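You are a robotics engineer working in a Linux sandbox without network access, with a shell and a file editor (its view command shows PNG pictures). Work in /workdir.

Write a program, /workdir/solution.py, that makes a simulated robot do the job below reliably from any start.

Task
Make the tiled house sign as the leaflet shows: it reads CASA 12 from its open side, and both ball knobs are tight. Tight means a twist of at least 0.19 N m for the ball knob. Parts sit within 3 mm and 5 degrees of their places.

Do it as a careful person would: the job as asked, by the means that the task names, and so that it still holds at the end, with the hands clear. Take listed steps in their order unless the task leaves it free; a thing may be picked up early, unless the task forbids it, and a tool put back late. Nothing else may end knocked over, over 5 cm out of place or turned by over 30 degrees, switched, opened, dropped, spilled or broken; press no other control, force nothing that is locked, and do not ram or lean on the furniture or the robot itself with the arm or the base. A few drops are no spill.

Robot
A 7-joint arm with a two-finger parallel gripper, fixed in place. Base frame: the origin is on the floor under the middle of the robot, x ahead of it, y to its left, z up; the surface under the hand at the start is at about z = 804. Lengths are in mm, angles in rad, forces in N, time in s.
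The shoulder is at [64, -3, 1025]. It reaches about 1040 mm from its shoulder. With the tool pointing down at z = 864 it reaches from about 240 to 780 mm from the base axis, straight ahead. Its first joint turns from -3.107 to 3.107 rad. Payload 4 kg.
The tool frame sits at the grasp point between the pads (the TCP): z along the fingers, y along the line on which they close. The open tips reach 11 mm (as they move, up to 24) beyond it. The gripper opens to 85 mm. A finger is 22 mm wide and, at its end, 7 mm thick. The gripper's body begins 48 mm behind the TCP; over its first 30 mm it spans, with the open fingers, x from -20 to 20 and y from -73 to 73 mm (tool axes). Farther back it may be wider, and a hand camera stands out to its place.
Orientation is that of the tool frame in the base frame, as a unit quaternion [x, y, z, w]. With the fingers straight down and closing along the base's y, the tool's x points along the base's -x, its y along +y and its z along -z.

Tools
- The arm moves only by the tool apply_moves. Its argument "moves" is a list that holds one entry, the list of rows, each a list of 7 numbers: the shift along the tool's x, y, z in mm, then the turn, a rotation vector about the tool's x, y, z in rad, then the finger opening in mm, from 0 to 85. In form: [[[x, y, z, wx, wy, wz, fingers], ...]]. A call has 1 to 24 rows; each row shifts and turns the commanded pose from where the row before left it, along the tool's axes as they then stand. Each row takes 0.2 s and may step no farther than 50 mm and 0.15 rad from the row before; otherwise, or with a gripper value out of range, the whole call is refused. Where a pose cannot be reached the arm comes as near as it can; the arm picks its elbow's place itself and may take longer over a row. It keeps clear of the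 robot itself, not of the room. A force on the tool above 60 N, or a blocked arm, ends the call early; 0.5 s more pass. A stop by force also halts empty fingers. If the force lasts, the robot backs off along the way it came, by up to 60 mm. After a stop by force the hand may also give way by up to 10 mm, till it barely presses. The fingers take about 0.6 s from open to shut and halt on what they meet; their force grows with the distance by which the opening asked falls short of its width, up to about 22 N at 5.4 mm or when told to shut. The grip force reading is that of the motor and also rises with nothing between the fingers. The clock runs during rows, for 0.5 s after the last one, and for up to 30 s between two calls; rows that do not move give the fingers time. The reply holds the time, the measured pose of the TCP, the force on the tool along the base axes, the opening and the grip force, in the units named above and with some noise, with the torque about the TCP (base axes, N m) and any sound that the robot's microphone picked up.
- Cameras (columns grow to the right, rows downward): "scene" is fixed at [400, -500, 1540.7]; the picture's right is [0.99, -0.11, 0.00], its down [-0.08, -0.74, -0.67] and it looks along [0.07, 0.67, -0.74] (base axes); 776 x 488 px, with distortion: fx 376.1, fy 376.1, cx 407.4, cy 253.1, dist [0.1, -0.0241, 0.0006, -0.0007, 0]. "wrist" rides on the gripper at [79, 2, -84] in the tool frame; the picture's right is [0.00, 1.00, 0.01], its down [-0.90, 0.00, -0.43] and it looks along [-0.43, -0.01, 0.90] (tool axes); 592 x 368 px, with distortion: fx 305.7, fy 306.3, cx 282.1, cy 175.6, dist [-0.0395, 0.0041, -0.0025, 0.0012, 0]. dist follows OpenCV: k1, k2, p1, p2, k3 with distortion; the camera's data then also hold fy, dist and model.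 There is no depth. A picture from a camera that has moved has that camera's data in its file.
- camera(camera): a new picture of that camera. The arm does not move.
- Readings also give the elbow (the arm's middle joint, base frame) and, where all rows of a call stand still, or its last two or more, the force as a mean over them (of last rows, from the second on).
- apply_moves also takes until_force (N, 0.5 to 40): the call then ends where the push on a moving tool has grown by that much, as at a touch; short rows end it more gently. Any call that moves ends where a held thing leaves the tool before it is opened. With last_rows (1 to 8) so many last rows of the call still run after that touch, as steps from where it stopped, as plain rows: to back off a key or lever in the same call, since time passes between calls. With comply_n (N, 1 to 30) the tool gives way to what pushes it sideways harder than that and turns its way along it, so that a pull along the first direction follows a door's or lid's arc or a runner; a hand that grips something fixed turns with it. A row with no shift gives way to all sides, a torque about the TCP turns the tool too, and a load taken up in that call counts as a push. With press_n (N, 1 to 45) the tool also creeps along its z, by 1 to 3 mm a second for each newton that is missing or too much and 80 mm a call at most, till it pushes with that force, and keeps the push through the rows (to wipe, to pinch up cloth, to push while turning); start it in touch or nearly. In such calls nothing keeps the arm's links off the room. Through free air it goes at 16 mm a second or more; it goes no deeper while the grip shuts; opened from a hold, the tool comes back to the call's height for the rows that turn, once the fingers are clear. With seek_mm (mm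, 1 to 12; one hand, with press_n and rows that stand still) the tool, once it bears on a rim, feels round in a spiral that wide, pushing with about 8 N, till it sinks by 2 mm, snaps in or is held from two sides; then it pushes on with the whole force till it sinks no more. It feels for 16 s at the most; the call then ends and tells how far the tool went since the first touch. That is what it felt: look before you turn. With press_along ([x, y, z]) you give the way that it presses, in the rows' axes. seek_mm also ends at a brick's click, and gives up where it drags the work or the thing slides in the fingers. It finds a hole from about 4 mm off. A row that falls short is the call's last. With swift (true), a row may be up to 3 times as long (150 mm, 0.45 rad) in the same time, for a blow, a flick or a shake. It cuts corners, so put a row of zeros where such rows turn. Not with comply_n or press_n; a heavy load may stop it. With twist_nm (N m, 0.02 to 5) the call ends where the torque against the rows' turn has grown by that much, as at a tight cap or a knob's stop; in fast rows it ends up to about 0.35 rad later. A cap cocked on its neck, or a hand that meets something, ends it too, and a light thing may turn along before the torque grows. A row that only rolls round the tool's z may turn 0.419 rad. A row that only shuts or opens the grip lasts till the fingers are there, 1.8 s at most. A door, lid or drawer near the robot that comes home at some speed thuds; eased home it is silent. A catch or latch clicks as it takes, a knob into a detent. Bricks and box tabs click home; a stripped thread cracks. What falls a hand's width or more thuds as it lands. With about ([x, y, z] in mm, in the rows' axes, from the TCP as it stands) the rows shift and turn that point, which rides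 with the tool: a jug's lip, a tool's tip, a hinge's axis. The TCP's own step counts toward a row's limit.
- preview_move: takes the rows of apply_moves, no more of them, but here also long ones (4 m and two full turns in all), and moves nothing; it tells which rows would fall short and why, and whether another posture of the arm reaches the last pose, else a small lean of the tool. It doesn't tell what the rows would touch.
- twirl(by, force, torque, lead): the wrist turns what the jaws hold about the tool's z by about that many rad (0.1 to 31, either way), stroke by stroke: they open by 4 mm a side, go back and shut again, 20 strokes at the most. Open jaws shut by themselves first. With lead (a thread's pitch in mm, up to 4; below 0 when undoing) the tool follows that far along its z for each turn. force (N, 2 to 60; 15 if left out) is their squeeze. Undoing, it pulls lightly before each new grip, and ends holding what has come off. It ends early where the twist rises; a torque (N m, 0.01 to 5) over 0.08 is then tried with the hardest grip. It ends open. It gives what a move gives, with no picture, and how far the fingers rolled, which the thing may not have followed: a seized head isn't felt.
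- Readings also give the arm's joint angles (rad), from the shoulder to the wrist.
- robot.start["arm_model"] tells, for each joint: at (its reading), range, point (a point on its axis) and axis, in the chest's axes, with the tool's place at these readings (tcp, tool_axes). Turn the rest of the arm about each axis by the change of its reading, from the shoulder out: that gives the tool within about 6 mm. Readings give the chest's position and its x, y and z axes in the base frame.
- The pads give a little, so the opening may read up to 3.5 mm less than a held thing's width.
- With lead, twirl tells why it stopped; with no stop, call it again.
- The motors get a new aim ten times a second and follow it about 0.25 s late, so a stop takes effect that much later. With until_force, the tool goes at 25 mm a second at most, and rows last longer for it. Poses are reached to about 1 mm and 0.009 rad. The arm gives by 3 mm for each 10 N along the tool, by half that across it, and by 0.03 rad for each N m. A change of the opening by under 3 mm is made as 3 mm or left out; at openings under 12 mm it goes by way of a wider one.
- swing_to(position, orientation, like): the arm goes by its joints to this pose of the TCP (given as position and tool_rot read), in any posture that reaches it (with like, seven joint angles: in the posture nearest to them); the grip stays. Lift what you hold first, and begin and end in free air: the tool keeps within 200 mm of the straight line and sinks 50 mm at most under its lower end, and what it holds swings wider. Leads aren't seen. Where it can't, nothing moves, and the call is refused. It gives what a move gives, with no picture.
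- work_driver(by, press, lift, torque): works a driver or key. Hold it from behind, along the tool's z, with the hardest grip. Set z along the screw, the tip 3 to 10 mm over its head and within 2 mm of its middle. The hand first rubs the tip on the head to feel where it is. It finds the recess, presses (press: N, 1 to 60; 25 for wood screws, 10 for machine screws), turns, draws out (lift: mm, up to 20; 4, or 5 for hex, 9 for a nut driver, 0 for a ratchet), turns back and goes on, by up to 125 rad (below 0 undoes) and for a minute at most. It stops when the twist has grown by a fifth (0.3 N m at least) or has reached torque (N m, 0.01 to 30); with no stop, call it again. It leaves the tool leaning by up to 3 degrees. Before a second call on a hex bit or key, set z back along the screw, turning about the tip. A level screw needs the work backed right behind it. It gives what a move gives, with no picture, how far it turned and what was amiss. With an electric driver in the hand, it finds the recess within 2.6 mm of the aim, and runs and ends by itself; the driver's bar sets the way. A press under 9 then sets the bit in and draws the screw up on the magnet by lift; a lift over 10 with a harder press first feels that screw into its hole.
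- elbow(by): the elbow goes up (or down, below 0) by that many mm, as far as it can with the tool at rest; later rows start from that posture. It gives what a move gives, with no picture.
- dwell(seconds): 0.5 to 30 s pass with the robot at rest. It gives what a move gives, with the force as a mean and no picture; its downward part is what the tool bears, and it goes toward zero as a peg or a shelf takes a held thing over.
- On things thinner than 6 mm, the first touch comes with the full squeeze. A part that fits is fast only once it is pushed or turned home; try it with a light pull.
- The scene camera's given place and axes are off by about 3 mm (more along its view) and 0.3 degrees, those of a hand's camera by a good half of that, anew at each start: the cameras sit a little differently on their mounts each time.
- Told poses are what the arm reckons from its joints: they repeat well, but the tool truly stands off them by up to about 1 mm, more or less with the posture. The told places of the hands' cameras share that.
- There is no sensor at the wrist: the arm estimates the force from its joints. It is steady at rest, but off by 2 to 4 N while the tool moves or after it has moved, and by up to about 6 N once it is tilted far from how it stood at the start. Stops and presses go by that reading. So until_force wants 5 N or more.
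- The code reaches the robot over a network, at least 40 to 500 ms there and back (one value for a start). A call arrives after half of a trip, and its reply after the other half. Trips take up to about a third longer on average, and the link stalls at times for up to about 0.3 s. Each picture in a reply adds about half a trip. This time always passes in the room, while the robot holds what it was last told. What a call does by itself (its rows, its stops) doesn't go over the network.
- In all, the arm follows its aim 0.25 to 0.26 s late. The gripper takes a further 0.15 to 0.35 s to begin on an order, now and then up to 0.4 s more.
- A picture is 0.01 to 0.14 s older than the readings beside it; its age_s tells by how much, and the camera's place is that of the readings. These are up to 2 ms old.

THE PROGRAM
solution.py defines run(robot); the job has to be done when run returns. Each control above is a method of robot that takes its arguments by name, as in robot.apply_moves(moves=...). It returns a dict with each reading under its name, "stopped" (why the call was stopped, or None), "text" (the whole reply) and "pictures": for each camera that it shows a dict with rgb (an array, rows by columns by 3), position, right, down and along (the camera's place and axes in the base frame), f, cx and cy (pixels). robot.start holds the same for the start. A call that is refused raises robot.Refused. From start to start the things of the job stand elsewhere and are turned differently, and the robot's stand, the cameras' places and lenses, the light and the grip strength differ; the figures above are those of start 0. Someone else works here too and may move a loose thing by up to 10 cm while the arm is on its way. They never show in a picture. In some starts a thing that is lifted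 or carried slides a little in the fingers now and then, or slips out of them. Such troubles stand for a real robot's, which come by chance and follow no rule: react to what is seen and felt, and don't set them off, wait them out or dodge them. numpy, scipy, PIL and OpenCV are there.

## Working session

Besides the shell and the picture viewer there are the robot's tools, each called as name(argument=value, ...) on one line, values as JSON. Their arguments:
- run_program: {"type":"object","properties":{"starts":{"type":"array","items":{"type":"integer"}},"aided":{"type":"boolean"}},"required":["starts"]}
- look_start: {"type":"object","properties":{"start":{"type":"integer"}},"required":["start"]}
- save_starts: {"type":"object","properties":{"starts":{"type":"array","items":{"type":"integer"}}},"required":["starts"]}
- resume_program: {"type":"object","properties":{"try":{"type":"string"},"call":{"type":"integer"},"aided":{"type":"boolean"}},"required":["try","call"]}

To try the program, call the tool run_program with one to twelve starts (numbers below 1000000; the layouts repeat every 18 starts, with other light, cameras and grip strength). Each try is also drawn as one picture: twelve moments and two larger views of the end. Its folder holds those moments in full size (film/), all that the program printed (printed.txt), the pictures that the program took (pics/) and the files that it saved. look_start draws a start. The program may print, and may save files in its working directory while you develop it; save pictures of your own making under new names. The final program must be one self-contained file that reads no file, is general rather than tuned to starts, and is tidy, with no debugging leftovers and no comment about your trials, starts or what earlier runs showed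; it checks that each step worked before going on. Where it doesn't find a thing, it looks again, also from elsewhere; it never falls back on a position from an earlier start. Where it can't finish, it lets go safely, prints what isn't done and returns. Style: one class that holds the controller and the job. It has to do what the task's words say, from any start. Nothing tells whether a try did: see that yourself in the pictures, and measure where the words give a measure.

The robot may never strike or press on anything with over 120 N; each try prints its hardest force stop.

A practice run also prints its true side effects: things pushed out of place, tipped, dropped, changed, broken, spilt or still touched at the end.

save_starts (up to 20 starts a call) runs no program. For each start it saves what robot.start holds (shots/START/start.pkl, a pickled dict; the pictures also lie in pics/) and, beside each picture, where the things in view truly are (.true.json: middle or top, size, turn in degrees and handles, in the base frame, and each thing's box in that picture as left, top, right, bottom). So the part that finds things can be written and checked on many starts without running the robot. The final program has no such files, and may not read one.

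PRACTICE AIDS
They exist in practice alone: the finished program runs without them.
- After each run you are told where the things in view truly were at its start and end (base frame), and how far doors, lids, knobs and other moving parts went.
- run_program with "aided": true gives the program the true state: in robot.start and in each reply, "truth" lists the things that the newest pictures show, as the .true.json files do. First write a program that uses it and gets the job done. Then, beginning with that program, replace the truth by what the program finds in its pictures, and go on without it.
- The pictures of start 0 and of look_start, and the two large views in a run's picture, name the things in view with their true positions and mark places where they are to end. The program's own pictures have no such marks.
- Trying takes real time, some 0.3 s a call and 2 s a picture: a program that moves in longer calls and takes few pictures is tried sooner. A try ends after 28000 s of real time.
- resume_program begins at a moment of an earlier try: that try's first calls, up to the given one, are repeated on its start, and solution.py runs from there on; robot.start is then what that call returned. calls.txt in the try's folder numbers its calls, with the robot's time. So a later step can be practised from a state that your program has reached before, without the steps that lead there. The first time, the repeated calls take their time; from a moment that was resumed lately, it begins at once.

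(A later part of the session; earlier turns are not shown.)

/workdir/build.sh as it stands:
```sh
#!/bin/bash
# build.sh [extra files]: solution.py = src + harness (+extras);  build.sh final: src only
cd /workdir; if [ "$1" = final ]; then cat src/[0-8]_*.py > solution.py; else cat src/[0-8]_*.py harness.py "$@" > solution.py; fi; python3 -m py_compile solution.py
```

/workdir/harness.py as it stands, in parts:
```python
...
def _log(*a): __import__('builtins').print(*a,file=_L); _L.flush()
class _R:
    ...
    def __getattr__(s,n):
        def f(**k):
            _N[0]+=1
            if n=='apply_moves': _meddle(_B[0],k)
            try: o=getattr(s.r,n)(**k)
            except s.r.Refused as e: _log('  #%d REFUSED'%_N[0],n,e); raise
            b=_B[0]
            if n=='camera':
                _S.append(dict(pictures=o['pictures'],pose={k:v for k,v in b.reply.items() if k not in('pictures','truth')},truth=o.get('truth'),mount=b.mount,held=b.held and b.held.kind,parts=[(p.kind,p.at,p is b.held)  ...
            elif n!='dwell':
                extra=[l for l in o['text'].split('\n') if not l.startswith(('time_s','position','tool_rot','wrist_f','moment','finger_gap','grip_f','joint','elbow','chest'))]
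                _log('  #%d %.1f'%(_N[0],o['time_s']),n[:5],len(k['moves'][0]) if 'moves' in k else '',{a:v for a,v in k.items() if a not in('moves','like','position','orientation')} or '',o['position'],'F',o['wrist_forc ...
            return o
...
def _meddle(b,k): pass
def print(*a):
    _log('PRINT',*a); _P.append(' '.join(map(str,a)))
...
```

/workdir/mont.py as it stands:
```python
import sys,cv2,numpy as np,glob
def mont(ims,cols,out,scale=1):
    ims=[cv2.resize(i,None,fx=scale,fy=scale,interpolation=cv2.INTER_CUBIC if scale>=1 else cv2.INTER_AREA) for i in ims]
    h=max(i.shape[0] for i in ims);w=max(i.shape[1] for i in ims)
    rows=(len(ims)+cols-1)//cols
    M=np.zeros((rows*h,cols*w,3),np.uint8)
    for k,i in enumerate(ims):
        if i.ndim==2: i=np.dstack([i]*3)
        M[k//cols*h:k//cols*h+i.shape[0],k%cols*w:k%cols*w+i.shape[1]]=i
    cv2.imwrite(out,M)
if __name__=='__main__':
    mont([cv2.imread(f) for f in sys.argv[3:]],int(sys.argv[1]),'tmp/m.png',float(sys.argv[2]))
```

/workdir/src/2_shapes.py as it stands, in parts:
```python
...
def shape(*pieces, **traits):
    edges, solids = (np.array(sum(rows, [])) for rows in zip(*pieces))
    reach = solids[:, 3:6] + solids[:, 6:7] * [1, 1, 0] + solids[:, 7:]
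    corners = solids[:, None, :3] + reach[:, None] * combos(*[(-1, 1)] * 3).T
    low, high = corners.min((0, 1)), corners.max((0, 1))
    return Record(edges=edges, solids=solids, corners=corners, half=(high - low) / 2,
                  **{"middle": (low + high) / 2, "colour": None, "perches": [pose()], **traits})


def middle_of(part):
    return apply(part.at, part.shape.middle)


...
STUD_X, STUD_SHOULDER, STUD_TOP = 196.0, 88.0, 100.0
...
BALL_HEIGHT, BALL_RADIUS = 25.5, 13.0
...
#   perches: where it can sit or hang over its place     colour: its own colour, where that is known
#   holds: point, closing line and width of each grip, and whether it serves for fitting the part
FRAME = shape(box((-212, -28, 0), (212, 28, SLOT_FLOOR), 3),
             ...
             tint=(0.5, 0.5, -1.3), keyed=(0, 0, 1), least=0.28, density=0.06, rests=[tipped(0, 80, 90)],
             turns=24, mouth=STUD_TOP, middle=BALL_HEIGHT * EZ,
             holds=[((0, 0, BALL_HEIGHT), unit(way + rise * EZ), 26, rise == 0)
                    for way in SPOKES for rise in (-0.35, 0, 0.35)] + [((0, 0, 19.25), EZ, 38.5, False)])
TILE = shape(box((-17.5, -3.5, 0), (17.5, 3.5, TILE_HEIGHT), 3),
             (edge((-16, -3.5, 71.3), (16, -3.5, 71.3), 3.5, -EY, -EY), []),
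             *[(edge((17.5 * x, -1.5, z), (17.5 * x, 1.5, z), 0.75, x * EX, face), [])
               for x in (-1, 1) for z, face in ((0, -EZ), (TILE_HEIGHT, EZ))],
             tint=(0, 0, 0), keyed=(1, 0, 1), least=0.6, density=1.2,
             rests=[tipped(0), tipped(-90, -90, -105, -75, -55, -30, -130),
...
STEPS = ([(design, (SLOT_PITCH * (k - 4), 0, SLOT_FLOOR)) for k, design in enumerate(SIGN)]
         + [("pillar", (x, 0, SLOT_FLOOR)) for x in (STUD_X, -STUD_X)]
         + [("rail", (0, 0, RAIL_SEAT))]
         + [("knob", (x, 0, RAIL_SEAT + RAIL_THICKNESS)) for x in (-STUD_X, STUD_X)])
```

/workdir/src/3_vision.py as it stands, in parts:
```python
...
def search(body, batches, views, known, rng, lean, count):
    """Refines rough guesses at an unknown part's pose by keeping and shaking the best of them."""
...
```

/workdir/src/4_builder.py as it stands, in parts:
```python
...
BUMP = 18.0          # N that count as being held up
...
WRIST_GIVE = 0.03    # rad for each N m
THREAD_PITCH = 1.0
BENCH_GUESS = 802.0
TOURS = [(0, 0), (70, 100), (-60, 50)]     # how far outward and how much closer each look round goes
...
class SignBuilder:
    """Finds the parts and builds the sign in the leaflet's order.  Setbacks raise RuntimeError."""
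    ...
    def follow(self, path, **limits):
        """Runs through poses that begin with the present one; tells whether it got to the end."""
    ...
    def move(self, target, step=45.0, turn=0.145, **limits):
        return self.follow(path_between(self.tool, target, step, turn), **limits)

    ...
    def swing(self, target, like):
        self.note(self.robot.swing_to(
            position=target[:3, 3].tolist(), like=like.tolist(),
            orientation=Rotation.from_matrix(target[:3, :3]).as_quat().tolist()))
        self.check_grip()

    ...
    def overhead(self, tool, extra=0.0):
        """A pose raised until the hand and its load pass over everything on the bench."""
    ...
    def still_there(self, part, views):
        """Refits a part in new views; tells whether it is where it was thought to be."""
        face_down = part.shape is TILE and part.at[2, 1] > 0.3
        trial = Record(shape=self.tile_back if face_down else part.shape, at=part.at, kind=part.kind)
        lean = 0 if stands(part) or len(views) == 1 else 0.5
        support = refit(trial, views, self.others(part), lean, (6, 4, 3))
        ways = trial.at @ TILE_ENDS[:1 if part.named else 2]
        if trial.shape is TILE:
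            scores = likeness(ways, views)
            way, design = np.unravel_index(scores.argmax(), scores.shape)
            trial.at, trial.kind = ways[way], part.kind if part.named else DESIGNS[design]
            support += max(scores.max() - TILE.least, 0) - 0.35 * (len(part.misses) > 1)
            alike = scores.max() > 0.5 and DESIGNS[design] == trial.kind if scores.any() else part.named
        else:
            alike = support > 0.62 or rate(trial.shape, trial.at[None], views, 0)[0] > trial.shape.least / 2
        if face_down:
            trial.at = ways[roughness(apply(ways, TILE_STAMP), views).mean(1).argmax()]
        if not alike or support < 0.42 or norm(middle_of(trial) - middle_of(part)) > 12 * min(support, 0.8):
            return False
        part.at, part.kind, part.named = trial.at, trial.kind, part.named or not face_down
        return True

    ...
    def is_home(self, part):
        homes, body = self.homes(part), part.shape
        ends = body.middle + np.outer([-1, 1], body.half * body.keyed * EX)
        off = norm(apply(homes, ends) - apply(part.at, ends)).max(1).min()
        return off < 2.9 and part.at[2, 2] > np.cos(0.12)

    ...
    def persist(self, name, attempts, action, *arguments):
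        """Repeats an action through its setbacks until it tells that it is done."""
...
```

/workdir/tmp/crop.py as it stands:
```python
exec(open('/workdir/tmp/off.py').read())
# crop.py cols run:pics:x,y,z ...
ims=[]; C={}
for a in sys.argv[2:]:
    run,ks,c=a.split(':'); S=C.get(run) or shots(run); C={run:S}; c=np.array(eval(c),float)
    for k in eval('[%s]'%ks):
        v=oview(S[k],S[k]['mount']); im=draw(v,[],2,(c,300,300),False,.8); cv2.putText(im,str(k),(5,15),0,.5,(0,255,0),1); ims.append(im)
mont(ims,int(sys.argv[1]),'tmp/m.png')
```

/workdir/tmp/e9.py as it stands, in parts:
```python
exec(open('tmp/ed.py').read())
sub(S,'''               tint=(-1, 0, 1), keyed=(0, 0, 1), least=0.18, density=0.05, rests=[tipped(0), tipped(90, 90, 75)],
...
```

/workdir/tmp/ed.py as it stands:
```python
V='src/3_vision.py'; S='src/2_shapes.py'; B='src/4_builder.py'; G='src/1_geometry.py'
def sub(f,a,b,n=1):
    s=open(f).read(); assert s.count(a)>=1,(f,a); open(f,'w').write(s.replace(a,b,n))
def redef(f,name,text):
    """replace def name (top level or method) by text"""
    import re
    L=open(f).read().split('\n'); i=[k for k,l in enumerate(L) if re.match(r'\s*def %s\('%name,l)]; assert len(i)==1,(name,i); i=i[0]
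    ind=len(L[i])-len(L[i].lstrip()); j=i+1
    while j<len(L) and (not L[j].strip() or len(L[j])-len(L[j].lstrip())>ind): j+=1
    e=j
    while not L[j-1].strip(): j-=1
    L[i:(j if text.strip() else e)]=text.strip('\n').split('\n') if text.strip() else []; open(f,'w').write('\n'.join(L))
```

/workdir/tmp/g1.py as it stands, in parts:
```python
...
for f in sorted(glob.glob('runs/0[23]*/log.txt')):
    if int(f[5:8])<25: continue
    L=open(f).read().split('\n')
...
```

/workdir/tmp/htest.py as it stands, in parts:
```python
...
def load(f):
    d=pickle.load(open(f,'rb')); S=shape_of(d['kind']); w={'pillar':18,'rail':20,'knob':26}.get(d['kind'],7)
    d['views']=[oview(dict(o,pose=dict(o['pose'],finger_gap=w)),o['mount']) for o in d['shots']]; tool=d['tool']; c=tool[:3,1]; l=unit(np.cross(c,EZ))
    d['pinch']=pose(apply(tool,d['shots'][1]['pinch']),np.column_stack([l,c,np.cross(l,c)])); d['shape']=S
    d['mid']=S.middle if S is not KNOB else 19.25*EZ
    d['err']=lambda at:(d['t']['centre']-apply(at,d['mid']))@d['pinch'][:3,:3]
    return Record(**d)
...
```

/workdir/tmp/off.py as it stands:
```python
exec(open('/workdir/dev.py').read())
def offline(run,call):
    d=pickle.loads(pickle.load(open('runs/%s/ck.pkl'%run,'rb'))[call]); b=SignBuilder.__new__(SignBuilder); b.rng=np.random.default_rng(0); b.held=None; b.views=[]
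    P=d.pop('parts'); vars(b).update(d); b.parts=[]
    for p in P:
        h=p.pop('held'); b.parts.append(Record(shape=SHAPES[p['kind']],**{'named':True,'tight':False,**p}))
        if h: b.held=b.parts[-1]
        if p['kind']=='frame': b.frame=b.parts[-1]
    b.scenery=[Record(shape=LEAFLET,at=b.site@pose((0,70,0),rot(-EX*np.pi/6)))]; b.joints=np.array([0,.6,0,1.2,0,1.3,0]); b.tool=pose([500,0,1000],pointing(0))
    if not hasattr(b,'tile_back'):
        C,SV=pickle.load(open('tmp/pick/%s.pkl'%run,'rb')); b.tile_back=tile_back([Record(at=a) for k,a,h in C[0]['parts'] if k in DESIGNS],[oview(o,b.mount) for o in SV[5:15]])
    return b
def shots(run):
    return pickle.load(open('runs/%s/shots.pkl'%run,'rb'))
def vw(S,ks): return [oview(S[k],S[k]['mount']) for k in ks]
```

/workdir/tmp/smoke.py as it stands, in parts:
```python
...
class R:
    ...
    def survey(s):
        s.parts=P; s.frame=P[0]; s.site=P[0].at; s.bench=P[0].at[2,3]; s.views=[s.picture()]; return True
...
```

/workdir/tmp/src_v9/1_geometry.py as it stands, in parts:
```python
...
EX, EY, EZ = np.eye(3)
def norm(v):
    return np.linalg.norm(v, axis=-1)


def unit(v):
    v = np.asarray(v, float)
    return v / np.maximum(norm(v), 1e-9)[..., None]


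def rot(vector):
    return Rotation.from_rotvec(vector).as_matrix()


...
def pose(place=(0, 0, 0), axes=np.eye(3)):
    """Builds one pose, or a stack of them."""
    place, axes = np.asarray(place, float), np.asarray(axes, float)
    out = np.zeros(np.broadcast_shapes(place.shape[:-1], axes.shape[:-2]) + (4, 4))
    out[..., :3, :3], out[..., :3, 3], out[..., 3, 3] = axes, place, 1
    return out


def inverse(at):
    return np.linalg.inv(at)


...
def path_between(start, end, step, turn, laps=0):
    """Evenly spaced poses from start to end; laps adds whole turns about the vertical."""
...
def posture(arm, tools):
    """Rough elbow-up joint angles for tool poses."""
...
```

```bash
cd /workdir && sed -n '1023,1240p' runs/031_start1809/log.txt | grep "fit knob\|PIC" | cut -c1-22 | tr -d '\n' | tr -s ' '; echo; sed -n '729,741p' runs/031_start1809/log.txt | cut -c1-130; grep -n "^45[0-9]" runs/031_start1809/calls.txt | cut -c1-200 | head -5; python3 tmp/crop.py 4 031_start1809:133,134,135,136:710,-495,822 >/dev/null
```

```text
 #693 PIC 133 #696 PIC 134 fit knob 0.49 [-2. #701 PIC 135 fit knob 0.40 [ 0. #705 PIC 136 #708 PIC 137 fit knob 0.49 [-0. #713 PIC 138 #721 PIC 139 #724 PIC 140 fit knob 0.46 [ 2. #729 PIC 141 #737 PIC 142 #740 PIC 143 fit knob 0.49 [ 0. #745 PIC 144 #755 PIC 145 #758 PIC 146 fit knob 0.50 [-1. #763 PIC 147 #772 PIC 148 #775 PIC 149 fit knob 0.48 [ 4. #780 PIC 150 #788 PIC 151 #791 PIC 152 fit knob 0.51 [ 1. #796 PIC 153 #804 PIC 154 #807 PIC 155 fit knob 0.50 [ 0. #812 PIC 156
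> work_on knob (-196.0, 0, 87.5) call 454
> stand_up knob call 454
> set_down  call 454
  #455 727.9 apply 1  [574.2, 275.5, 1073.2] F [0.5, -0.7, -2.0] Mz 0.23 gap 27.2 q3,7 -2.065 -3.06 hardest press of base, trunk o
  #456 736.1 swing   [573.0, 275.8, 1072.5] F [-0.3, -1.0, -1.1] Mz -0.04 gap 27.2 q3,7 0.016 -2.477 hardest press of base, trunk 
  #457 737.7 apply 5  [577.0, 252.7, 1046.7] F [2.6, -0.7, -0.2] Mz 0.16 gap 27.2 q3,7 -0.108 -2.85 hardest press of base, trunk o
  #458 742.6 apply 7 {'until_force': 18.0} [576.1, 254.0, 943.9] F [-1.1, 0.9, 0.8] Mz 0.0 gap 27.2 q3,7 -0.075 -2.656 hardest pre
  #459 743.5 swing   [576.5, 253.6, 943.4] F [-0.4, -1.3, -0.9] Mz 0.07 gap 27.2 q3,7 -0.126 -2.628 hardest press of base, trunk o
  #460 745.3 apply 5 {'until_force': 6.0} [575.8, 253.6, 922.7] F [0.7, -0.7, -0.6] Mz 0.22 gap 27.2 q3,7 -0.124 -2.597 hardest pr
  #461 746.5 apply 3 {'until_force': 6.0} [576.1, 253.7, 918.7] F [-1.2, -1.3, 0.2] Mz 0.3 gap 27.2 q3,7 -0.124 -2.59 hardest pres
> release call 461
  #462 747.9 apply 2  [576.0, 253.7, 918.7] F [-1.8, -0.5, 0.2] Mz 0.12 gap 38.4 q3,7 -0.129 -2.581 mean force: [-1.6, -0.68, -0.0
  #463 749.1 apply 3  [575.6, 254.6, 948.2] F [1.1, 0.1, -2.3] Mz 0.02 gap 38.4 q3,7 -0.134 -2.625 hardest press of base, trunk or
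450:450 710.1 s apply_moves
451:451 712.1 s apply_moves
452:452 718.2 s apply_moves
453:453 723.6 s apply_moves
454:454 726.4 s apply_moves
```

View /workdir/tmp/m.png

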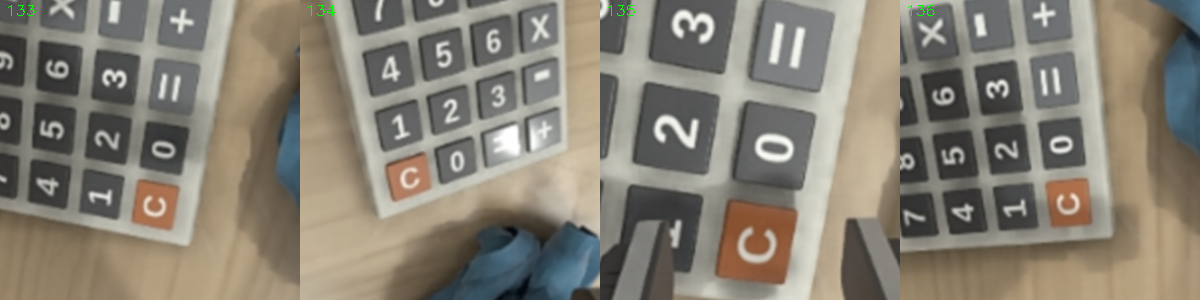

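```bash
cd /workdir && cat > tmp/g2.py <<'EOF'
import glob,re,sys,numpy as np
from collections import defaultdict
D=defaultdict(list)
for f in sorted(glob.glob('runs/0[23]*/log.txt')):
    if int(f[5:8])<28: continue
    L=open(f).read().split('\n')
    for i,l in enumerate(L):
        if l.startswith('< find') and 'True' in l:
            m=re.match(r'\s+fit (\w+) (\S+)',L[i-2])
            z=re.search(r'in frame \[\s*\S+\s+\S+\s+([-\d.]+)',l)
            if m: D[m.group(1),float(z.group(1))>60].append((float(m.group(2)),f[5:8]+':'+f[14:-8]))
for k,v in sorted(D.items()):
    v.sort(); print(k,len(v),np.percentile([a for a,b in v],[5,25,50]).round(2),' '.join('%.2f@%s'%x for x in v[:14] if x[0]<0.62))
EOF
python3 tmp/g2.py
```

```text
('back', False) 42 [0.54 0.58 0.76] 0.50@029:23 0.54@029:25 0.54@029:25 0.54@029:25 0.55@029:25 0.55@029:25 0.55@029:25 0.56@029:25 0.57@029:25 0.58@029:25 0.58@029:25 0.58@029:25 0.58@029:25 0.59@029:25
('knob', False) 72 [0.49 0.73 0.8 ] 0.46@031:1809 0.48@031:1809 0.49@031:1809 0.49@031:1809 0.49@031:1809 0.50@031:1809 0.50@031:1809 0.51@031:1809 0.59@029:20
('knob', True) 82 [0.65 0.7  0.73] 
('pillar', False) 109 [0.53 0.64 0.73] 0.47@028:54321 0.49@029:35 0.50@028:31337 0.52@031:1810 0.53@028:777 0.53@031:1808 0.54@029:35 0.54@030:1804 0.55@028:2024 0.55@029:20 0.57@028:777 0.57@029:25 0.57@029:31 0.58@028:2024
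('rail', False) 29 [0.66 0.74 0.79] 0.59@028:777
('rail', True) 23 [0.6  0.69 0.71] 0.57@028:2024 0.60@029:23 0.61@028:777
('tile', False) 463 [0.54 0.69 0.77] 0.38@029:31 0.40@029:31 0.43@031:1806 0.43@031:1808 0.44@031:1807 0.45@029:31 0.46@028:2024 0.47@031:1807 0.47@031:1808 0.47@031:1811 0.48@031:1806 0.49@028:999001 0.50@028:2024 0.50@028:31337
```

```bash
cd /workdir && cat > tmp/e10.py <<'EOF'
exec(open('tmp/ed.py').read())
redef(B,'travel','''    def rise(self):
        """Takes the hand above everything and brings the elbow, which wanders in turns, back up."""
        drift = abs(self.joints[2]) if abs(self.joints[2]) > 0.5 else 0.0
        above = self.overhead(self.tool, min(25 * drift ** 2, 50))
        if above[2, 3] > self.tool[2, 3] + 3:
            self.move(above, 35.0)
        if drift:
            with suppress(self.robot.Refused):
                self.swing(above, posture(self.arm, above))

    def cross(self, end):
        """Goes a stretch toward a pose, turning the way that the wrist allows; tells whether it is there."""
        paths = [path_between(self.tool, end, 45.0, 0.145, laps) for laps in (0, -1, 1)]
        strains = [np.abs(np.unwrap([self.joints, *posture(self.arm, path)], axis=0)[2:]).max()
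                   for path in paths]
        path = paths[np.argmin(strains)]
        if min(strains) < 3.2:
            if self.follow(path[:STRETCH]):
                return len(path) <= STRETCH
            if self.reply["stopped"]:
                raise RuntimeError("the way was blocked")
        self.move(self.overhead(self.tool, 50))
        self.swing(self.overhead(end, 50), posture(self.arm, end))
        self.move(end)
        return True

    def travel(self, target):
        """Goes up, across and down to a pose."""
        end = self.overhead(target)
        for _ in range(12):
            self.rise()
            if self.cross(end):
                if np.allclose(end, target) or self.move(target, 15.0, until_force=BUMP):
                    return
                break
        raise RuntimeError("a pose was not reached")
''')
sub(B,'''THREAD_PITCH = 1.0
''','''STRETCH = 13         # poses that are run through before the elbow is checked
THREAD_PITCH = 1.0
''')
sub(S,'''**{"middle": (low + high) / 2, "colour": None, "perches": [pose()], **traits})''','''**{"middle": (low + high) / 2, "colour": None, "perches": [pose()], "shown": 0.42,
                     **traits})''')
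sub(S,'''             turns=24, mouth=STUD_TOP, middle=BALL_HEIGHT * EZ,''','''             turns=24, mouth=STUD_TOP, middle=BALL_HEIGHT * EZ, shown=0.53,''')
sub(S,'''#   holds: point''','''#   shown: the least share of its outline that close pictures have to bear out
#   holds: point''')
sub(B,'''        if not alike or support < 0.42 or norm(middle_of(trial) - middle_of(part)) > 12 * min(support, 0.8):
''','''        near = norm(middle_of(trial) - middle_of(part)) < 12 * min(support, 0.8)
        if not (alike and near and support > part.shape.shown):
''')
EOF
python3 tmp/e10.py; sed -n '/def rise/,/def settle/p' src/4_builder.py | head -5; ./build.sh && python3 tmp/smoke.py 13 job; cat tmp/smoke.py | head -60; python3 - <<'EOF'
import pickle,glob,numpy as np
R=[]
for f in glob.glob('/workdir/runs/03[01]*/shots.pkl'):
    for s in pickle.load(open(f,'rb')): R.append([abs(s['pose']['joint angles'][2]),*s['pose']['elbow']])
R=np.array(R)
for a in np.arange(0,1.8,0.25):
    m=(R[:,0]>=a)&(R[:,0]<a+.25)
    if m.any(): print(a,m.sum(),R[m,1:].min(0).round(),R[m,1:].max(0).round())
EOF
```

```text
    def rise(self):
        """Takes the hand above everything and brings the elbow, which wanders in turns, back up."""
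        drift = abs(self.joints[2]) if abs(self.joints[2]) > 0.5 else 0.0
        above = self.overhead(self.tool, min(25 * drift ** 2, 50))
        if above[2, 3] > self.tool[2, 3] + 3:
The sign is finished. x1
# dummy robot: ideal motion, grey pictures; with 'job' the vision is replaced by truth so that all handling code runs
import pickle,runpy,os,sys,numpy as np
from scipy.spatial.transform import Rotation
st=pickle.load(open('/workdir/shots/%s/start.pkl'%sys.argv[1],'rb')); os.makedirs('/workdir/tmp/sm',exist_ok=True)
G={}; exec(open('/workdir/dev.py').read(),G); L=pickle.load(open('tmp/layouts.pkl','rb')); os.chdir('/workdir/tmp/sm'); exec(compile(open('/workdir/solution.py').read(),'/workdir/solution.py','exec'),G)
class Refused(Exception): pass
class R:
    start=st; Refused=Refused
    def __init__(s): s.T=G['pose'](st['position'],Rotation.from_quat(st['tool_rot']).as_matrix()); s.g=85; s.arm=G['measure_arm'](st)
    def o(s,**k): return {**st,'position':s.T[:3,3].round(1).tolist(),'tool_rot':Rotation.from_matrix(s.T[:3,:3]).as_quat(),'finger_gap':s.g,'stopped':None,'text':'','joint angles':(G['posture'](s.arm,s.T)-(s.g>30)*.009).round(3).tolist(),**k}
    def apply_moves(s,moves,**k):
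        for r in moves[0]:
            assert np.linalg.norm(r[:3])<=50 and np.linalg.norm(r[3:6])<=.15,r
            s.T=s.T@G['pose'](r[:3],G['rot'](r[3:6])); s.g=r[6] or next((w for w in (7,18,20,26,5,35) if s.g-w in(0,16,12)),s.g-8)
        return s.o()
    def swing_to(s,position,orientation,like): s.T=G['pose'](position,Rotation.from_quat(orientation).as_matrix()); return s.o()
    def dwell(s,seconds): return s.o()
    def twirl(s,**k): return s.o(stopped='x')
    def camera(s,camera): return s.o()
if 'job' in sys.argv:
    B=G['SignBuilder']; P=G['true_parts'](L[int(sys.argv[1])%18])
    for p in P: vars(p).update(home=None,misses=[],named=True,tight=False,shape=G['SHAPES'][p.kind],surety=1)
    def survey(s):
        s.parts=P; s.frame=P[0]; s.site=P[0].at; s.bench=P[0].at[2,3]; s.views=[s.picture()]; return True
    B.survey=survey; B.still_there=lambda *a:True; G['fit']=lambda *a:1; B.measure_grip=lambda *a:0
G['run'](R())
0.0 751 [  46. -268. 1179.] [ 437.  335. 1446.]
0.25 432 [  55. -334. 1167.] [ 438.  301. 1446.]
0.5 124 [  58. -261. 1220.] [ 424.  276. 1446.]
0.75 38 [  60. -160. 1262.] [ 400.  237. 1446.]
1.0 21 [  75.  -52. 1268.] [ 389.  234. 1445.]
1.25 10 [ 249.  -28. 1291.] [ 376.  145. 1372.]
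1.5 5 [ 239.  -93. 1246.] [ 406.   91. 1406.]
```

```bash
cd /workdir && python3 - <<'EOF'
s=open('harness.py').read()
s=s.replace("            if n=='apply_moves': _meddle(_B[0],k)\n","            if n=='apply_moves': _meddle(_B[0],k)\n            if n=='swing_to' and __import__('sys')._getframe(2).f_code.co_name=='cross': _log('  FALLBACK SWING',_B[0].joints,np.array(k['like']))\n")
s=s.replace("'joint','elbow','chest'))]","'joint','elbow','chest','hardest press','stops so'))]")
open('harness.py','w').write(s)
EOF
./build.sh; for k in 0 1 2 3 4 5 6 9 12 13 14 17; do OMP_NUM_THREADS=1 python3 tmp/smoke.py $k job; grep FALLBACK tmp/sm/log.txt; done
```

```text
The sign is finished. x1
The sign is finished. x1
The sign is finished. x1
The sign is finished. x1
The sign is finished. x1
The sign is finished. x1
knob: the part slipped out of the finger x1; The sign is finished. x1
The sign is finished. x1
The sign is finished. x1
The sign is finished. x1
The sign is finished. x1
The sign is finished. x1
```

run_program(starts=[1812,1813,1814,1815,1816,1817])

```text
start 1812: the program ran to its end; ended at 1357 s after 674 calls; force stops 0; side effects: none; picture: runs/032_start1812/film.png
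truly, at the start (base frame, mm): sign frame middle [516.0, -104.0, 860.0], turned -96.0 degrees; letter s tile middle [449.0, -492.0, 855.0], turned 83.0 degrees; lemon tile middle [410.0, -355.0, 855.0], turned -95.0 degrees; number one tile middle [486.0, -363.0, 855.0], turned 80.0 degrees; letter a tile middle [521.0, 285.0, 855.0], turned 81.0 degrees; flower tile middle [486.0, -430.0, 855.0], turned 94.0 degrees; pillar middle [385.0, 320.0, 856.0], turned -176.0 degrees; letter a tile middle [456.0, 277.0, 855.0], turned 81.0 degrees; number two tile middle [547.0, 327.0, 855.0], turned -99.0 degrees; lemon tile middle [448.0, 350.0, 855.0], turned -109.0 degrees; letter c tile middle [504.0, 211.0, 855.0], turned -85.0 degrees; pillar middle [320.0, -355.0, 856.0], turned -44.0 degrees; top rail middle [383.0, -91.0, 849.0], turned -96.0 degrees; ball knob middle [332.0, 369.0, 822.0], turned 148.0 degrees; ball knob middle [426.0, -410.0, 830.0], turned -140.0 degrees; left tile rack middle [456.0, 277.0, 825.0], turned -101.0 degrees
truly, at the end (base frame, mm): sign frame middle [517.0, -104.0, 860.0], turned -97.0 degrees; letter s tile middle [521.0, -66.0, 853.0], turned -96.0 degrees; lemon tile middle [499.0, -260.0, 853.0], turned -96.0 degrees; number one tile middle [508.0, -182.0, 853.0], turned -97.0 degrees; letter a tile middle [525.0, -27.0, 853.0], turned -97.0 degrees; flower tile middle [512.0, -144.0, 853.0], turned -97.0 degrees; pillar middle [539.0, 90.0, 854.0], turned 154.0 degrees; letter a tile middle [517.0, -105.0, 853.0], turned -97.0 degrees; number two tile middle [503.0, -221.0, 853.0], turned -97.0 degrees; lemon tile middle [534.0, 51.0, 853.0], turned -97.0 degrees; letter c tile middle [530.0, 11.0, 853.0], turned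 -97.0 degrees; pillar middle [494.0, -299.0, 854.0], turned 22.0 degrees; top rail middle [516.0, -104.0, 913.0], turned -97.0 degrees; ball knob middle [539.0, 90.0, 916.0], turned 123.0 degrees; ball knob middle [494.0, -299.0, 916.0], turned -71.0 degrees; right tile rack middle [388.0, -423.0, 825.0], turned -96.0 degrees
truly, parts that move: calculator one key slides from 0 (shut) to 2 (open) mm: -0 at the start, -0 to -0 on the way, -0 at the end
The sign is finished. x1

start 1813: the program ran to its end; ended at 1499 s after 697 calls; force stops 0; side effects: none; picture: runs/032_start1813/film.png
truly, at the start (base frame, mm): sign frame middle [584.0, 81.0, 859.0], turned -80.0 degrees; letter s tile middle [611.0, -272.0, 854.0], turned 118.0 degrees; lemon tile middle [424.0, 457.0, 854.0], turned -84.0 degrees; number one tile middle [492.0, 400.0, 854.0], turned 93.0 degrees; letter a tile middle [484.0, 469.0, 854.0], turned 101.0 degrees; flower tile middle [530.0, -220.0, 854.0], turned 119.0 degrees; pillar middle [375.0, 416.0, 855.0], turned -122.0 degrees; letter a tile middle [575.0, -208.0, 854.0], turned 117.0 degrees; number two tile middle [443.0, 395.0, 854.0], turned -81.0 degrees; lemon tile middle [489.0, 340.0, 854.0], turned 93.0 degrees; letter c tile middle [634.0, -327.0, 854.0], turned 120.0 degrees; pillar middle [442.0, -271.0, 855.0], turned -127.0 degrees; top rail middle [374.0, 55.0, 819.0], turned -89.0 degrees; ball knob middle [375.0, 468.0, 829.0], turned -130.0 degrees; ball knob middle [555.0, -327.0, 829.0], turned 46.0 degrees; rail rest middle [436.0, 30.0, 818.0], turned -87.0 degrees
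truly, at the end (base frame, mm): sign frame middle [584.0, 81.0, 859.0], turned -80.0 degrees; letter s tile middle [577.0, 119.0, 852.0], turned -80.0 degrees; lemon tile middle [612.0, -73.0, 852.0], turned -80.0 degrees; number one tile middle [598.0, 4.0, 852.0], turned -80.0 degrees; letter a tile middle [570.0, 158.0, 852.0], turned -80.0 degrees; flower tile middle [590.0, 43.0, 852.0], turned -80.0 degrees; pillar middle [549.0, 274.0, 853.0], turned -103.0 degrees; letter a tile middle [584.0, 81.0, 852.0], turned -80.0 degrees; number two tile middle [604.0, -34.0, 852.0], turned -80.0 degrees; lemon tile middle [557.0, 234.0, 852.0], turned -80.0 degrees; letter c tile middle [563.0, 195.0, 852.0], turned -80.0 degrees; pillar middle [619.0, -112.0, 853.0], turned -151.0 degrees; top rail middle [583.0, 80.0, 912.0], turned -80.0 degrees; ball knob middle [549.0, 273.0, 915.0], turned 14.0 degrees; ball knob middle [619.0, -112.0, 915.0], turned 94.0 degrees; sign leaflet middle [748.0, 89.0, 941.0], turned -85.0 degrees
The sign is finished. x1

start 1814: the program ran to its end; ended at 1472 s after 712 calls; force stops 0; side effects: none; picture: runs/032_start1814/film.png
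truly, at the start (base frame, mm): sign frame middle [532.0, -64.0, 844.0], turned -91.0 degrees; letter s tile middle [499.0, -421.0, 839.0], turned -90.0 degrees; lemon tile middle [542.0, 282.0, 839.0], turned 85.0 degrees; number one tile middle [412.0, -333.0, 839.0], turned -106.0 degrees; letter a tile middle [425.0, 412.0, 839.0], turned 96.0 degrees; flower tile middle [528.0, -463.0, 839.0], turned -84.0 degrees; pillar middle [347.0, 357.0, 840.0], turned -135.0 degrees; letter a tile middle [544.0, 336.0, 839.0], turned 110.0 degrees; number two tile middle [494.0, -354.0, 839.0], turned -109.0 degrees; lemon tile middle [520.0, 408.0, 839.0], turned 95.0 degrees; letter c tile middle [429.0, 355.0, 839.0], turned 87.0 degrees; pillar middle [345.0, -359.0, 840.0], turned -83.0 degrees; top rail middle [370.0, -66.0, 833.0], turned 95.0 degrees; ball knob middle [467.0, 228.0, 807.0], turned 127.0 degrees; ball knob middle [352.0, -485.0, 815.0], turned 79.0 degrees; rail rest middle [385.0, -71.0, 803.0], turned -89.0 degrees
truly, at the end (base frame, mm): sign frame middle [532.0, -64.0, 844.0], turned -91.0 degrees; letter s tile middle [532.0, -25.0, 837.0], turned -91.0 degrees; lemon tile middle [535.0, 92.0, 837.0], turned -91.0 degrees; number one tile middle [530.0, -142.0, 837.0], turned -91.0 degrees; letter a tile middle [532.0, -64.0, 837.0], turned -91.0 degrees; flower tile middle [531.0, -103.0, 837.0], turned -91.0 degrees; pillar middle [536.0, 132.0, 838.0], turned 164.0 degrees; letter a tile middle [534.0, 14.0, 837.0], turned -91.0 degrees; number two tile middle [529.0, -181.0, 837.0], turned -91.0 degrees; lemon tile middle [528.0, -220.0, 837.0], turned -91.0 degrees; letter c tile middle [535.0, 53.0, 837.0], turned -91.0 degrees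; pillar middle [527.0, -260.0, 838.0], turned -25.0 degrees; top rail middle [532.0, -63.0, 897.0], turned 89.0 degrees; ball knob middle [536.0, 132.0, 900.0], turned -63.0 degrees; ball knob middle [527.0, -260.0, 900.0], turned -85.0 degrees; sign leaflet middle [690.0, -66.0, 927.0], turned -94.0 degrees
knob: the fingers did not get hold of it x2; The sign is finished. x1

start 1815: the program ran to its end; ended at 1509 s after 646 calls; force stops 0; side effects: none; picture: runs/032_start1815/film.png
truly, at the start (base frame, mm): sign frame middle [543.0, 83.0, 840.0], turned -88.0 degrees; letter s tile middle [544.0, -244.0, 836.0], turned 87.0 degrees; lemon tile middle [427.0, -202.0, 836.0], turned 88.0 degrees; number one tile middle [526.0, 429.0, 836.0], turned -102.0 degrees; letter a tile middle [456.0, 508.0, 836.0], turned 94.0 degrees; flower tile middle [437.0, 444.0, 836.0], turned 74.0 degrees; pillar middle [411.0, 484.0, 836.0], turned 168.0 degrees; letter a tile middle [521.0, 350.0, 836.0], turned -102.0 degrees; number two tile middle [523.0, -312.0, 836.0], turned 99.0 degrees; lemon tile middle [549.0, 479.0, 836.0], turned 78.0 degrees; letter c tile middle [522.0, -179.0, 836.0], turned 97.0 degrees; pillar middle [370.0, -250.0, 836.0], turned -29.0 degrees; top rail middle [407.0, 59.0, 829.0], turned 79.0 degrees; ball knob middle [352.0, 322.0, 803.0], turned 39.0 degrees; ball knob middle [478.0, -173.0, 811.0], turned 52.0 degrees; rail rest middle [423.0, 67.0, 799.0], turned -93.0 degrees
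truly, at the end (base frame, mm): sign frame middle [543.0, 83.0, 840.0], turned -88.0 degrees; letter s tile middle [541.0, 121.0, 834.0], turned -88.0 degrees; lemon tile middle [549.0, -73.0, 834.0], turned -88.0 degrees; number one tile middle [546.0, 4.0, 834.0], turned -88.0 degrees; letter a tile middle [542.0, 83.0, 834.0], turned -88.0 degrees; flower tile middle [544.0, 43.0, 834.0], turned -88.0 degrees; pillar middle [534.0, 278.0, 834.0], turned 160.0 degrees; letter a tile middle [539.0, 161.0, 834.0], turned -88.0 degrees; number two tile middle [547.0, -34.0, 834.0], turned -88.0 degrees; lemon tile middle [536.0, 239.0, 834.0], turned -88.0 degrees; letter c tile middle [538.0, 199.0, 834.0], turned -88.0 degrees; pillar middle [551.0, -113.0, 834.0], turned 45.0 degrees; top rail middle [543.0, 82.0, 894.0], turned 92.0 degrees; ball knob middle [534.0, 278.0, 897.0], turned -15.0 degrees; ball knob middle [551.0, -113.0, 897.0], turned 42.0 degrees; sign leaflet middle [709.0, 66.0, 923.0], turned -92.0 degrees
truly, parts that move: calculator four key slides from 0 (shut) to 2 (open) mm: -0 at the start, -0 to -0 on the way, -0 at the end; calculator seven key slides from 0 (shut) to 2 (open) mm: -0 at the start, -0 to -0 on the way, -0 at the end
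The sign is finished. x1

start 1816: the program ran to its end; ended at 1437 s after 686 calls; force stops 0; side effects: none; picture: runs/032_start1816/film.png
truly, at the start (base frame, mm): sign frame middle [662.0, -21.0, 845.0], turned -91.0 degrees; letter s tile middle [581.0, 337.0, 840.0], turned -65.0 degrees; lemon tile middle [590.0, -426.0, 840.0], turned -94.0 degrees; number one tile middle [656.0, 434.0, 840.0], turned -67.0 degrees; letter a tile middle [661.0, 350.0, 840.0], turned 113.0 degrees; flower tile middle [610.0, -371.0, 840.0], turned 85.0 degrees; pillar middle [502.0, 379.0, 841.0], turned 126.0 degrees; letter a tile middle [599.0, -325.0, 840.0], turned 82.0 degrees; number two tile middle [536.0, -298.0, 840.0], turned -94.0 degrees; lemon tile middle [668.0, 295.0, 840.0], turned 86.0 degrees; letter c tile middle [616.0, 413.0, 840.0], turned 88.0 degrees; pillar middle [435.0, -335.0, 841.0], turned -5.0 degrees; top rail middle [496.0, -7.0, 834.0], turned 78.0 degrees; ball knob middle [589.0, 285.0, 815.0], turned -156.0 degrees; ball knob middle [553.0, -422.0, 815.0], turned 172.0 degrees; rail rest middle [508.0, -2.0, 804.0], turned -92.0 degrees
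truly, at the end (base frame, mm): sign frame middle [661.0, -21.0, 845.0], turned -91.0 degrees; letter s tile middle [662.0, 18.0, 838.0], turned -91.0 degrees; lemon tile middle [660.0, -177.0, 838.0], turned -91.0 degrees; number one tile middle [660.0, -99.0, 838.0], turned -91.0 degrees; letter a tile middle [662.0, 57.0, 838.0], turned -91.0 degrees; flower tile middle [661.0, -60.0, 838.0], turned -91.0 degrees; pillar middle [663.0, 175.0, 839.0], turned 115.0 degrees; letter a tile middle [662.0, -21.0, 838.0], turned -91.0 degrees; number two tile middle [660.0, -138.0, 838.0], turned -90.0 degrees; lemon tile middle [663.0, 135.0, 838.0], turned -91.0 degrees; letter c tile middle [662.0, 95.0, 838.0], turned -91.0 degrees; pillar middle [659.0, -218.0, 839.0], turned 58.0 degrees; top rail middle [661.0, -21.0, 898.0], turned 89.0 degrees; ball knob middle [663.0, 175.0, 901.0], turned -41.0 degrees; ball knob middle [659.0, -217.0, 901.0], turned -75.0 degrees; sign leaflet middle [827.0, -25.0, 928.0], turned -95.0 degrees
truly, parts that move: calculator clear key slides from 0 (shut) to 2 (open) mm: -0 at the start, -0 to -0 on the way, -0 at the end
The sign is finished. x1

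start 1817: the program ran to its end; ended at 1506 s after 677 calls; force stops 0; side effects: none; picture: runs/032_start1817/film.png
truly, at the start (base frame, mm): sign frame middle [607.0, 53.0, 859.0], turned -97.0 degrees; letter s tile middle [556.0, 414.0, 855.0], turned 102.0 degrees; lemon tile middle [519.0, -324.0, 855.0], turned 81.0 degrees; number one tile middle [566.0, -263.0, 855.0], turned -107.0 degrees; letter a tile middle [558.0, 485.0, 855.0], turned 83.0 degrees; flower tile middle [634.0, 431.0, 855.0], turned -78.0 degrees; pillar middle [461.0, 451.0, 856.0], turned 27.0 degrees; letter a tile middle [620.0, 496.0, 855.0], turned -77.0 degrees; number two tile middle [511.0, -389.0, 855.0], turned 83.0 degrees; lemon tile middle [503.0, -237.0, 855.0], turned -103.0 degrees; letter c tile middle [632.0, 360.0, 855.0], turned 89.0 degrees; pillar middle [416.0, -257.0, 856.0], turned -30.0 degrees; top rail middle [441.0, 89.0, 838.0], turned 103.0 degrees; ball knob middle [517.0, 397.0, 830.0], turned 142.0 degrees; ball knob middle [594.0, -336.0, 821.0], turned -61.0 degrees; right tile rack middle [471.0, -304.0, 824.0], turned -106.0 degrees
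truly, at the end (base frame, mm): sign frame middle [606.0, 53.0, 859.0], turned -97.0 degrees; letter s tile middle [612.0, 93.0, 853.0], turned -97.0 degrees; lemon tile middle [587.0, -102.0, 853.0], turned -97.0 degrees; number one tile middle [597.0, -24.0, 853.0], turned -97.0 degrees; letter a tile middle [616.0, 131.0, 853.0], turned -97.0 degrees; flower tile middle [601.0, 15.0, 853.0], turned -97.0 degrees; pillar middle [630.0, 248.0, 854.0], turned 108.0 degrees; letter a tile middle [606.0, 53.0, 853.0], turned -97.0 degrees; number two tile middle [591.0, -63.0, 853.0], turned -97.0 degrees; lemon tile middle [626.0, 209.0, 853.0], turned -97.0 degrees; letter c tile middle [621.0, 170.0, 853.0], turned -97.0 degrees; pillar middle [582.0, -141.0, 854.0], turned 50.0 degrees; top rail middle [606.0, 54.0, 913.0], turned 83.0 degrees; ball knob middle [631.0, 248.0, 916.0], turned -19.0 degrees; ball knob middle [582.0, -141.0, 916.0], turned -59.0 degrees; sign leaflet middle [759.0, 25.0, 942.0], turned -97.0 degrees
The sign is finished. x1
```

```bash
cd /workdir; cp -r src tmp/src_v10; sed -i 's/<25: continue/<int(sys.argv[1]): continue/' tmp/g1.py; python3 tmp/g1.py 32; grep -c FALLBACK runs/032*/log.txt; grep -h "FALLBACK\|REFUSED\|leant" runs/032*/log.txt | cut -c1-200; for f in runs/032*/log.txt; do grep -h "< twist" $f | awk '{printf "%.2f ",$4}'; echo; done
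```

```text
032:1812 q3max 1.00  [1.16, 1.12] (z7 t18 tcp30 g27.3) (z21 t19 tcp37 g25.2)
032:1813 q3max 0.90  [1.32, 0.95, 0.82] (z20 t17 tcp37 g25.2) (z20 t13 tcp35 g24.8)
032:1814 q3max 1.03  [1.15, 1.02, 0.71] miss miss (z11 t18 tcp31 g27.4) (z21 t18 tcp36 g25.1)
032:1815 q3max 0.96  [1.13, 0.83, 0.81] (z13 t23 tcp29 g25.2) (z20 t20 tcp39 g27.3)
032:1816 q3max 1.18  [1.3] (z20 t23 tcp35 g24.8) (z19 t17 tcp36 g25.3)
032:1817 q3max 0.88  [1.04, 0.77] (z20 t13 tcp35 g24.7) (z7 t16 tcp29 g25.5)
runs/032_start1812/log.txt:0
runs/032_start1813/log.txt:0
runs/032_start1814/log.txt:0
runs/032_start1815/log.txt:0
runs/032_start1816/log.txt:0
runs/032_start1817/log.txt:0
0.07 0.30 0.10 0.30 
0.27 0.23 
0.00 0.23 0.00 0.23 
0.23 0.27 
0.17 0.30 0.27 
0.07 0.27 0.03 0.00 0.23 
```

```bash
cd /workdir && cat tmp/drop.py; python3 tmp/story.py 032_start1814 'work_on knob' 3 170 2>&1 | head -40
```

```text
# injected drops: each part is let fall once, at a random row of its first carry
_D=dict(left=None,done=set(),rng=None)
def _meddle(b,k):
    if _D['rng'] is None: _D['rng']=np.random.default_rng(int(abs(b.robot.start['position'][1]*100)))
    if not b.held or b.held.home in _D['done'] or 'press_n' in k: return
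    if _D['left'] is None:
        _D['left']=int(_D['rng'].integers(2,13))
        if _D['rng'].random()>(.25 if b.held.shape is TILE else .45): _D['done'].add(b.held.home); _D['left']=None; return
    rows=k['moves'][0]
    if _D['left']>=len(rows): _D['left']-=len(rows); return
    j=_D['left']; rows+=[[0.]*7 for _ in range(max(0,j+7-len(rows)))]
    for r in rows[j:j+3]: r[6]=b.held.width+12.
    _log('DROP',b.held.kind,j); _D['done'].add(b.held.home); _D['left']=None
def _main(robot):
    b=_B[0]=SignBuilder(robot); b.survey()
    for st in STEPS:
        if not b.persist(st[0],16,b.work_on,*st): print('FAILED',st[0]); b.persist('w',2,b.withdraw)
        if len(_S)>300: break
 p84. findT 451,215,806 t87 plan((4.2),16,t29) p86. !did not get hold of it
 p87. findT 451,215,805 t87 plan((3.8),16,t22) p89. !did not get hold of it
 p90. findT 450,215,805 t86 plan((3.9),16,t18) p92. set_down
```

```bash
cd /workdir && cat > tmp/e11.py <<'EOF'
exec(open('tmp/ed.py').read())
sub(S,"unit(way + rise * EZ), 26, rise == 0)","unit(way + rise * EZ), 26, True)")
EOF
python3 tmp/e11.py; cat > tmp/shift.py <<'EOF'

# the belief about the frame is shifted now and then, as if the frame had been moved; a few drops early in a lift
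_D=dict(left=None,done=set(),rng=None)
def _meddle(b,k):
    if not b.held or b.held.home in _D['done'] or 'press_n' in k: return
    if _D['left'] is None:
        _D['left']=int(_D['rng'].integers(5,8))
        if _D['rng'].random()>(.16 if b.held.shape is TILE else .2): _D['done'].add(b.held.home); _D['left']=None; return
    rows=k['moves'][0]
    if _D['left']>=len(rows): _D['left']-=len(rows); return
    j=_D['left']; rows+=[[0.]*7 for _ in range(max(0,j+7-len(rows)))]
    for r in rows[j:j+3]: r[6]=b.held.width+12.
    _log('DROP',b.held.kind,j); print('DROP',b.held.kind); _D['done'].add(b.held.home); _D['left']=None
def _shift(b):
    g=_D['rng']; a=g.uniform(0,6.28); d=g.uniform(20,100); t=g.uniform(-.2,.2)*g.integers(2)
    M=b.frame.at@pose([d*np.cos(a),d*np.sin(a),0],rot(EZ*t))@inverse(b.frame.at)
    for p in [p for p in b.parts if p is b.frame or p.home and p is not b.held and b.is_home(p)]: p.at=M@p.at
    _log('SHIFT',round(d*np.cos(a)),round(d*np.sin(a)),round(t,2)); print('SHIFT')
def _main(robot):
    b=_B[0]=SignBuilder(robot); b.survey(); g=_D['rng']=np.random.default_rng(int(abs(robot.start['position'][1]*100)))
    when={int(g.integers(0,4)):0,int(g.integers(4,9)):1,int(g.integers(9,12)):0}
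    for k,st in enumerate(STEPS):
        if k in when:
            if when[k]: b.persist(st[0],1,b.work_on,*st)
            _shift(b)
        if not b.persist(st[0],16,b.work_on,*st): print('FAILED',st[0]); b.persist('w',2,b.withdraw)
        if len(_S)>300: break
EOF
./build.sh tmp/shift.py && OMP_NUM_THREADS=1 timeout 500 python3 tmp/smoke.py 13 job
```

```text
DROP C x1; SHIFT x3; DROP knob x1
```

run_program(starts=[21,26,30,32,34,38], aided=true)

```text
start 21: the simulator could not run this start; take another

start 26: the simulator could not run this start; take another

start 30: the simulator could not run this start; take another

start 32: the simulator could not run this start; take another

start 34: the simulator could not run this start; take another

start 38: the simulator could not run this start; take another
```

```bash
cd /workdir; df -h . /tmp | cat; free -m; du -sh runs tmp shots; ls runs | tail -8; ps aux --sort=-%mem | head -6 | cut -c1-160
```

```text
Filesystem      Size  Used Avail Use% Mounted on
/dev/vda        252G   13G   69G  15% /
/dev/vda        252G   13G   69G  15% /
               total        used        free      shared  buff/cache   available
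Mem:            3984         376        3490          13         368        3608
Swap:              0           0           0
9.6G	runs
1.1G	tmp
150M	shots
032_start1816
032_start1817
033_start21
033_start26
033_start30
033_start32
033_start34
033_start38
USER       PID %CPU %MEM    VSZ   RSS TTY      STAT START   TIME COMMAND
root         1  0.4  0.3  66352 13948 ?        S<Ll 06:52   3:37 /process_api --firecracker-init --addr 0.0.0.0:2024 --max-ws-buffer-size 32768 --block-local-co
agent    10683  0.0  0.1   7112  4204 ?        R    19:12   0:00 ps aux --sort=-%mem
agent      449  0.0  0.0   6236  3836 ?        Ss   06:52   0:00 bash /dev/fd/3
agent    10673  0.0  0.0   6236  3444 ?        S    19:12   0:00 bash /dev/fd/3
```

```bash
cd /workdir && ls -la runs/033_start21; cat runs/033_start21/*.txt 2>/dev/null | head
```

```text
total 108
drwxr-xr-x   4 agent agent  4096 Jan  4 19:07 .
drwxr-xr-x 100 agent agent  4096 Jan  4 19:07 ..
drwxr-xr-x   2 agent agent  4096 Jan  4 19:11 .link
-rw-r--r--   1 agent agent  5326 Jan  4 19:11 log.txt
drwxr-xr-x   2 agent agent  4096 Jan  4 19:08 pics
-rw-r--r--   1 agent agent     0 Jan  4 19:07 printed.txt
-rw-r--r--   1 agent agent 84278 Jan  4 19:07 solution.py
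> survey call 0
  #1 6.7 swing   [376.2, -23.8, 1144.5] F [1.1, -2.2, 0.9] Mz 0.13 gap 85.2 q3,7 -0.115 -3.063
  #2 9.6 apply 12  [427.0, -172.9, 1122.7] F [-0.2, -1.9, 1.1] Mz 0.27 gap 85.2 q3,7 0.08 -1.087
  #3 12.8 apply 12  [478.3, -321.5, 1102.8] F [0.0, -0.4, 0.4] Mz 0.09 gap 85.2 q3,7 0.082 0.829
  #4 13.5 apply 1  [481.9, -333.5, 1099.8] F [0.2, -1.1, -0.2] Mz 0.3 gap 85.2 q3,7 0.063 0.974
  #6 PIC 0
  #7 16.4 apply 5  [480.2, -134.5, 1099.8] F [-0.7, -1.3, 0.9] Mz 0.35 gap 85.2 q3,7 -0.066 0.524
  #9 PIC 1
  #10 19.9 apply 5  [481.2, 65.2, 1099.8] F [0.0, -2.5, -0.5] Mz 0.12 gap 85.2 q3,7 -0.391 -0.246
  #12 PIC 2
```

look_start(start=21)

```text
time_s: 0.0
position: [375.9, -22.8, 1144.6]
tool_rot: [0.0, 1.0, -0.001, 0.001]
wrist_force: [0.0, 0.0, 0.0]
moment: [0.0, 0.0, 0.0]
finger_gap: 85.2
grip_force: 0.0
joint angles: [-2.063, -0.497, -1.232, 1.513, -0.48, 1.778, -2.377]
elbow: [148.9, 186.0, 1392.1]
chest position: [0.2, 0.1, 1024.7]
chest axes: [[1.0, 0.0001, 0.0], [-0.0001, 1.0, 0.0], [0.0, 0.0, 1.0]]
pictures: runs/034_start21/pics/000_scene.png, runs/034_start21/pics/000_wrist.png
```

```bash
cd /workdir && for d in runs/033*; do echo $d $(stat -c %y $d/log.txt | cut -c12-19); tail -1 $d/log.txt | cut -c1-120; done
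```

```text
runs/033_start21 19:11:47
> find lemon call 57
runs/033_start26 19:11:43
> find lemon call 58
runs/033_start30 19:11:54
> find lemon call 56
runs/033_start32 19:11:52
    fit frame 0.85 [ 0.3  -0.13 -0.02] [ 0.  -0.  -0.3]
runs/033_start34 19:11:51
  #57 133.9 apply 12  [681.5, 104.3, 972.2] F [0.9, 0.1, 0.5] Mz 0.02 gap 85.3 q3,7 -0.225 -0.045
runs/033_start38 19:11:45
> find lemon call 57
```

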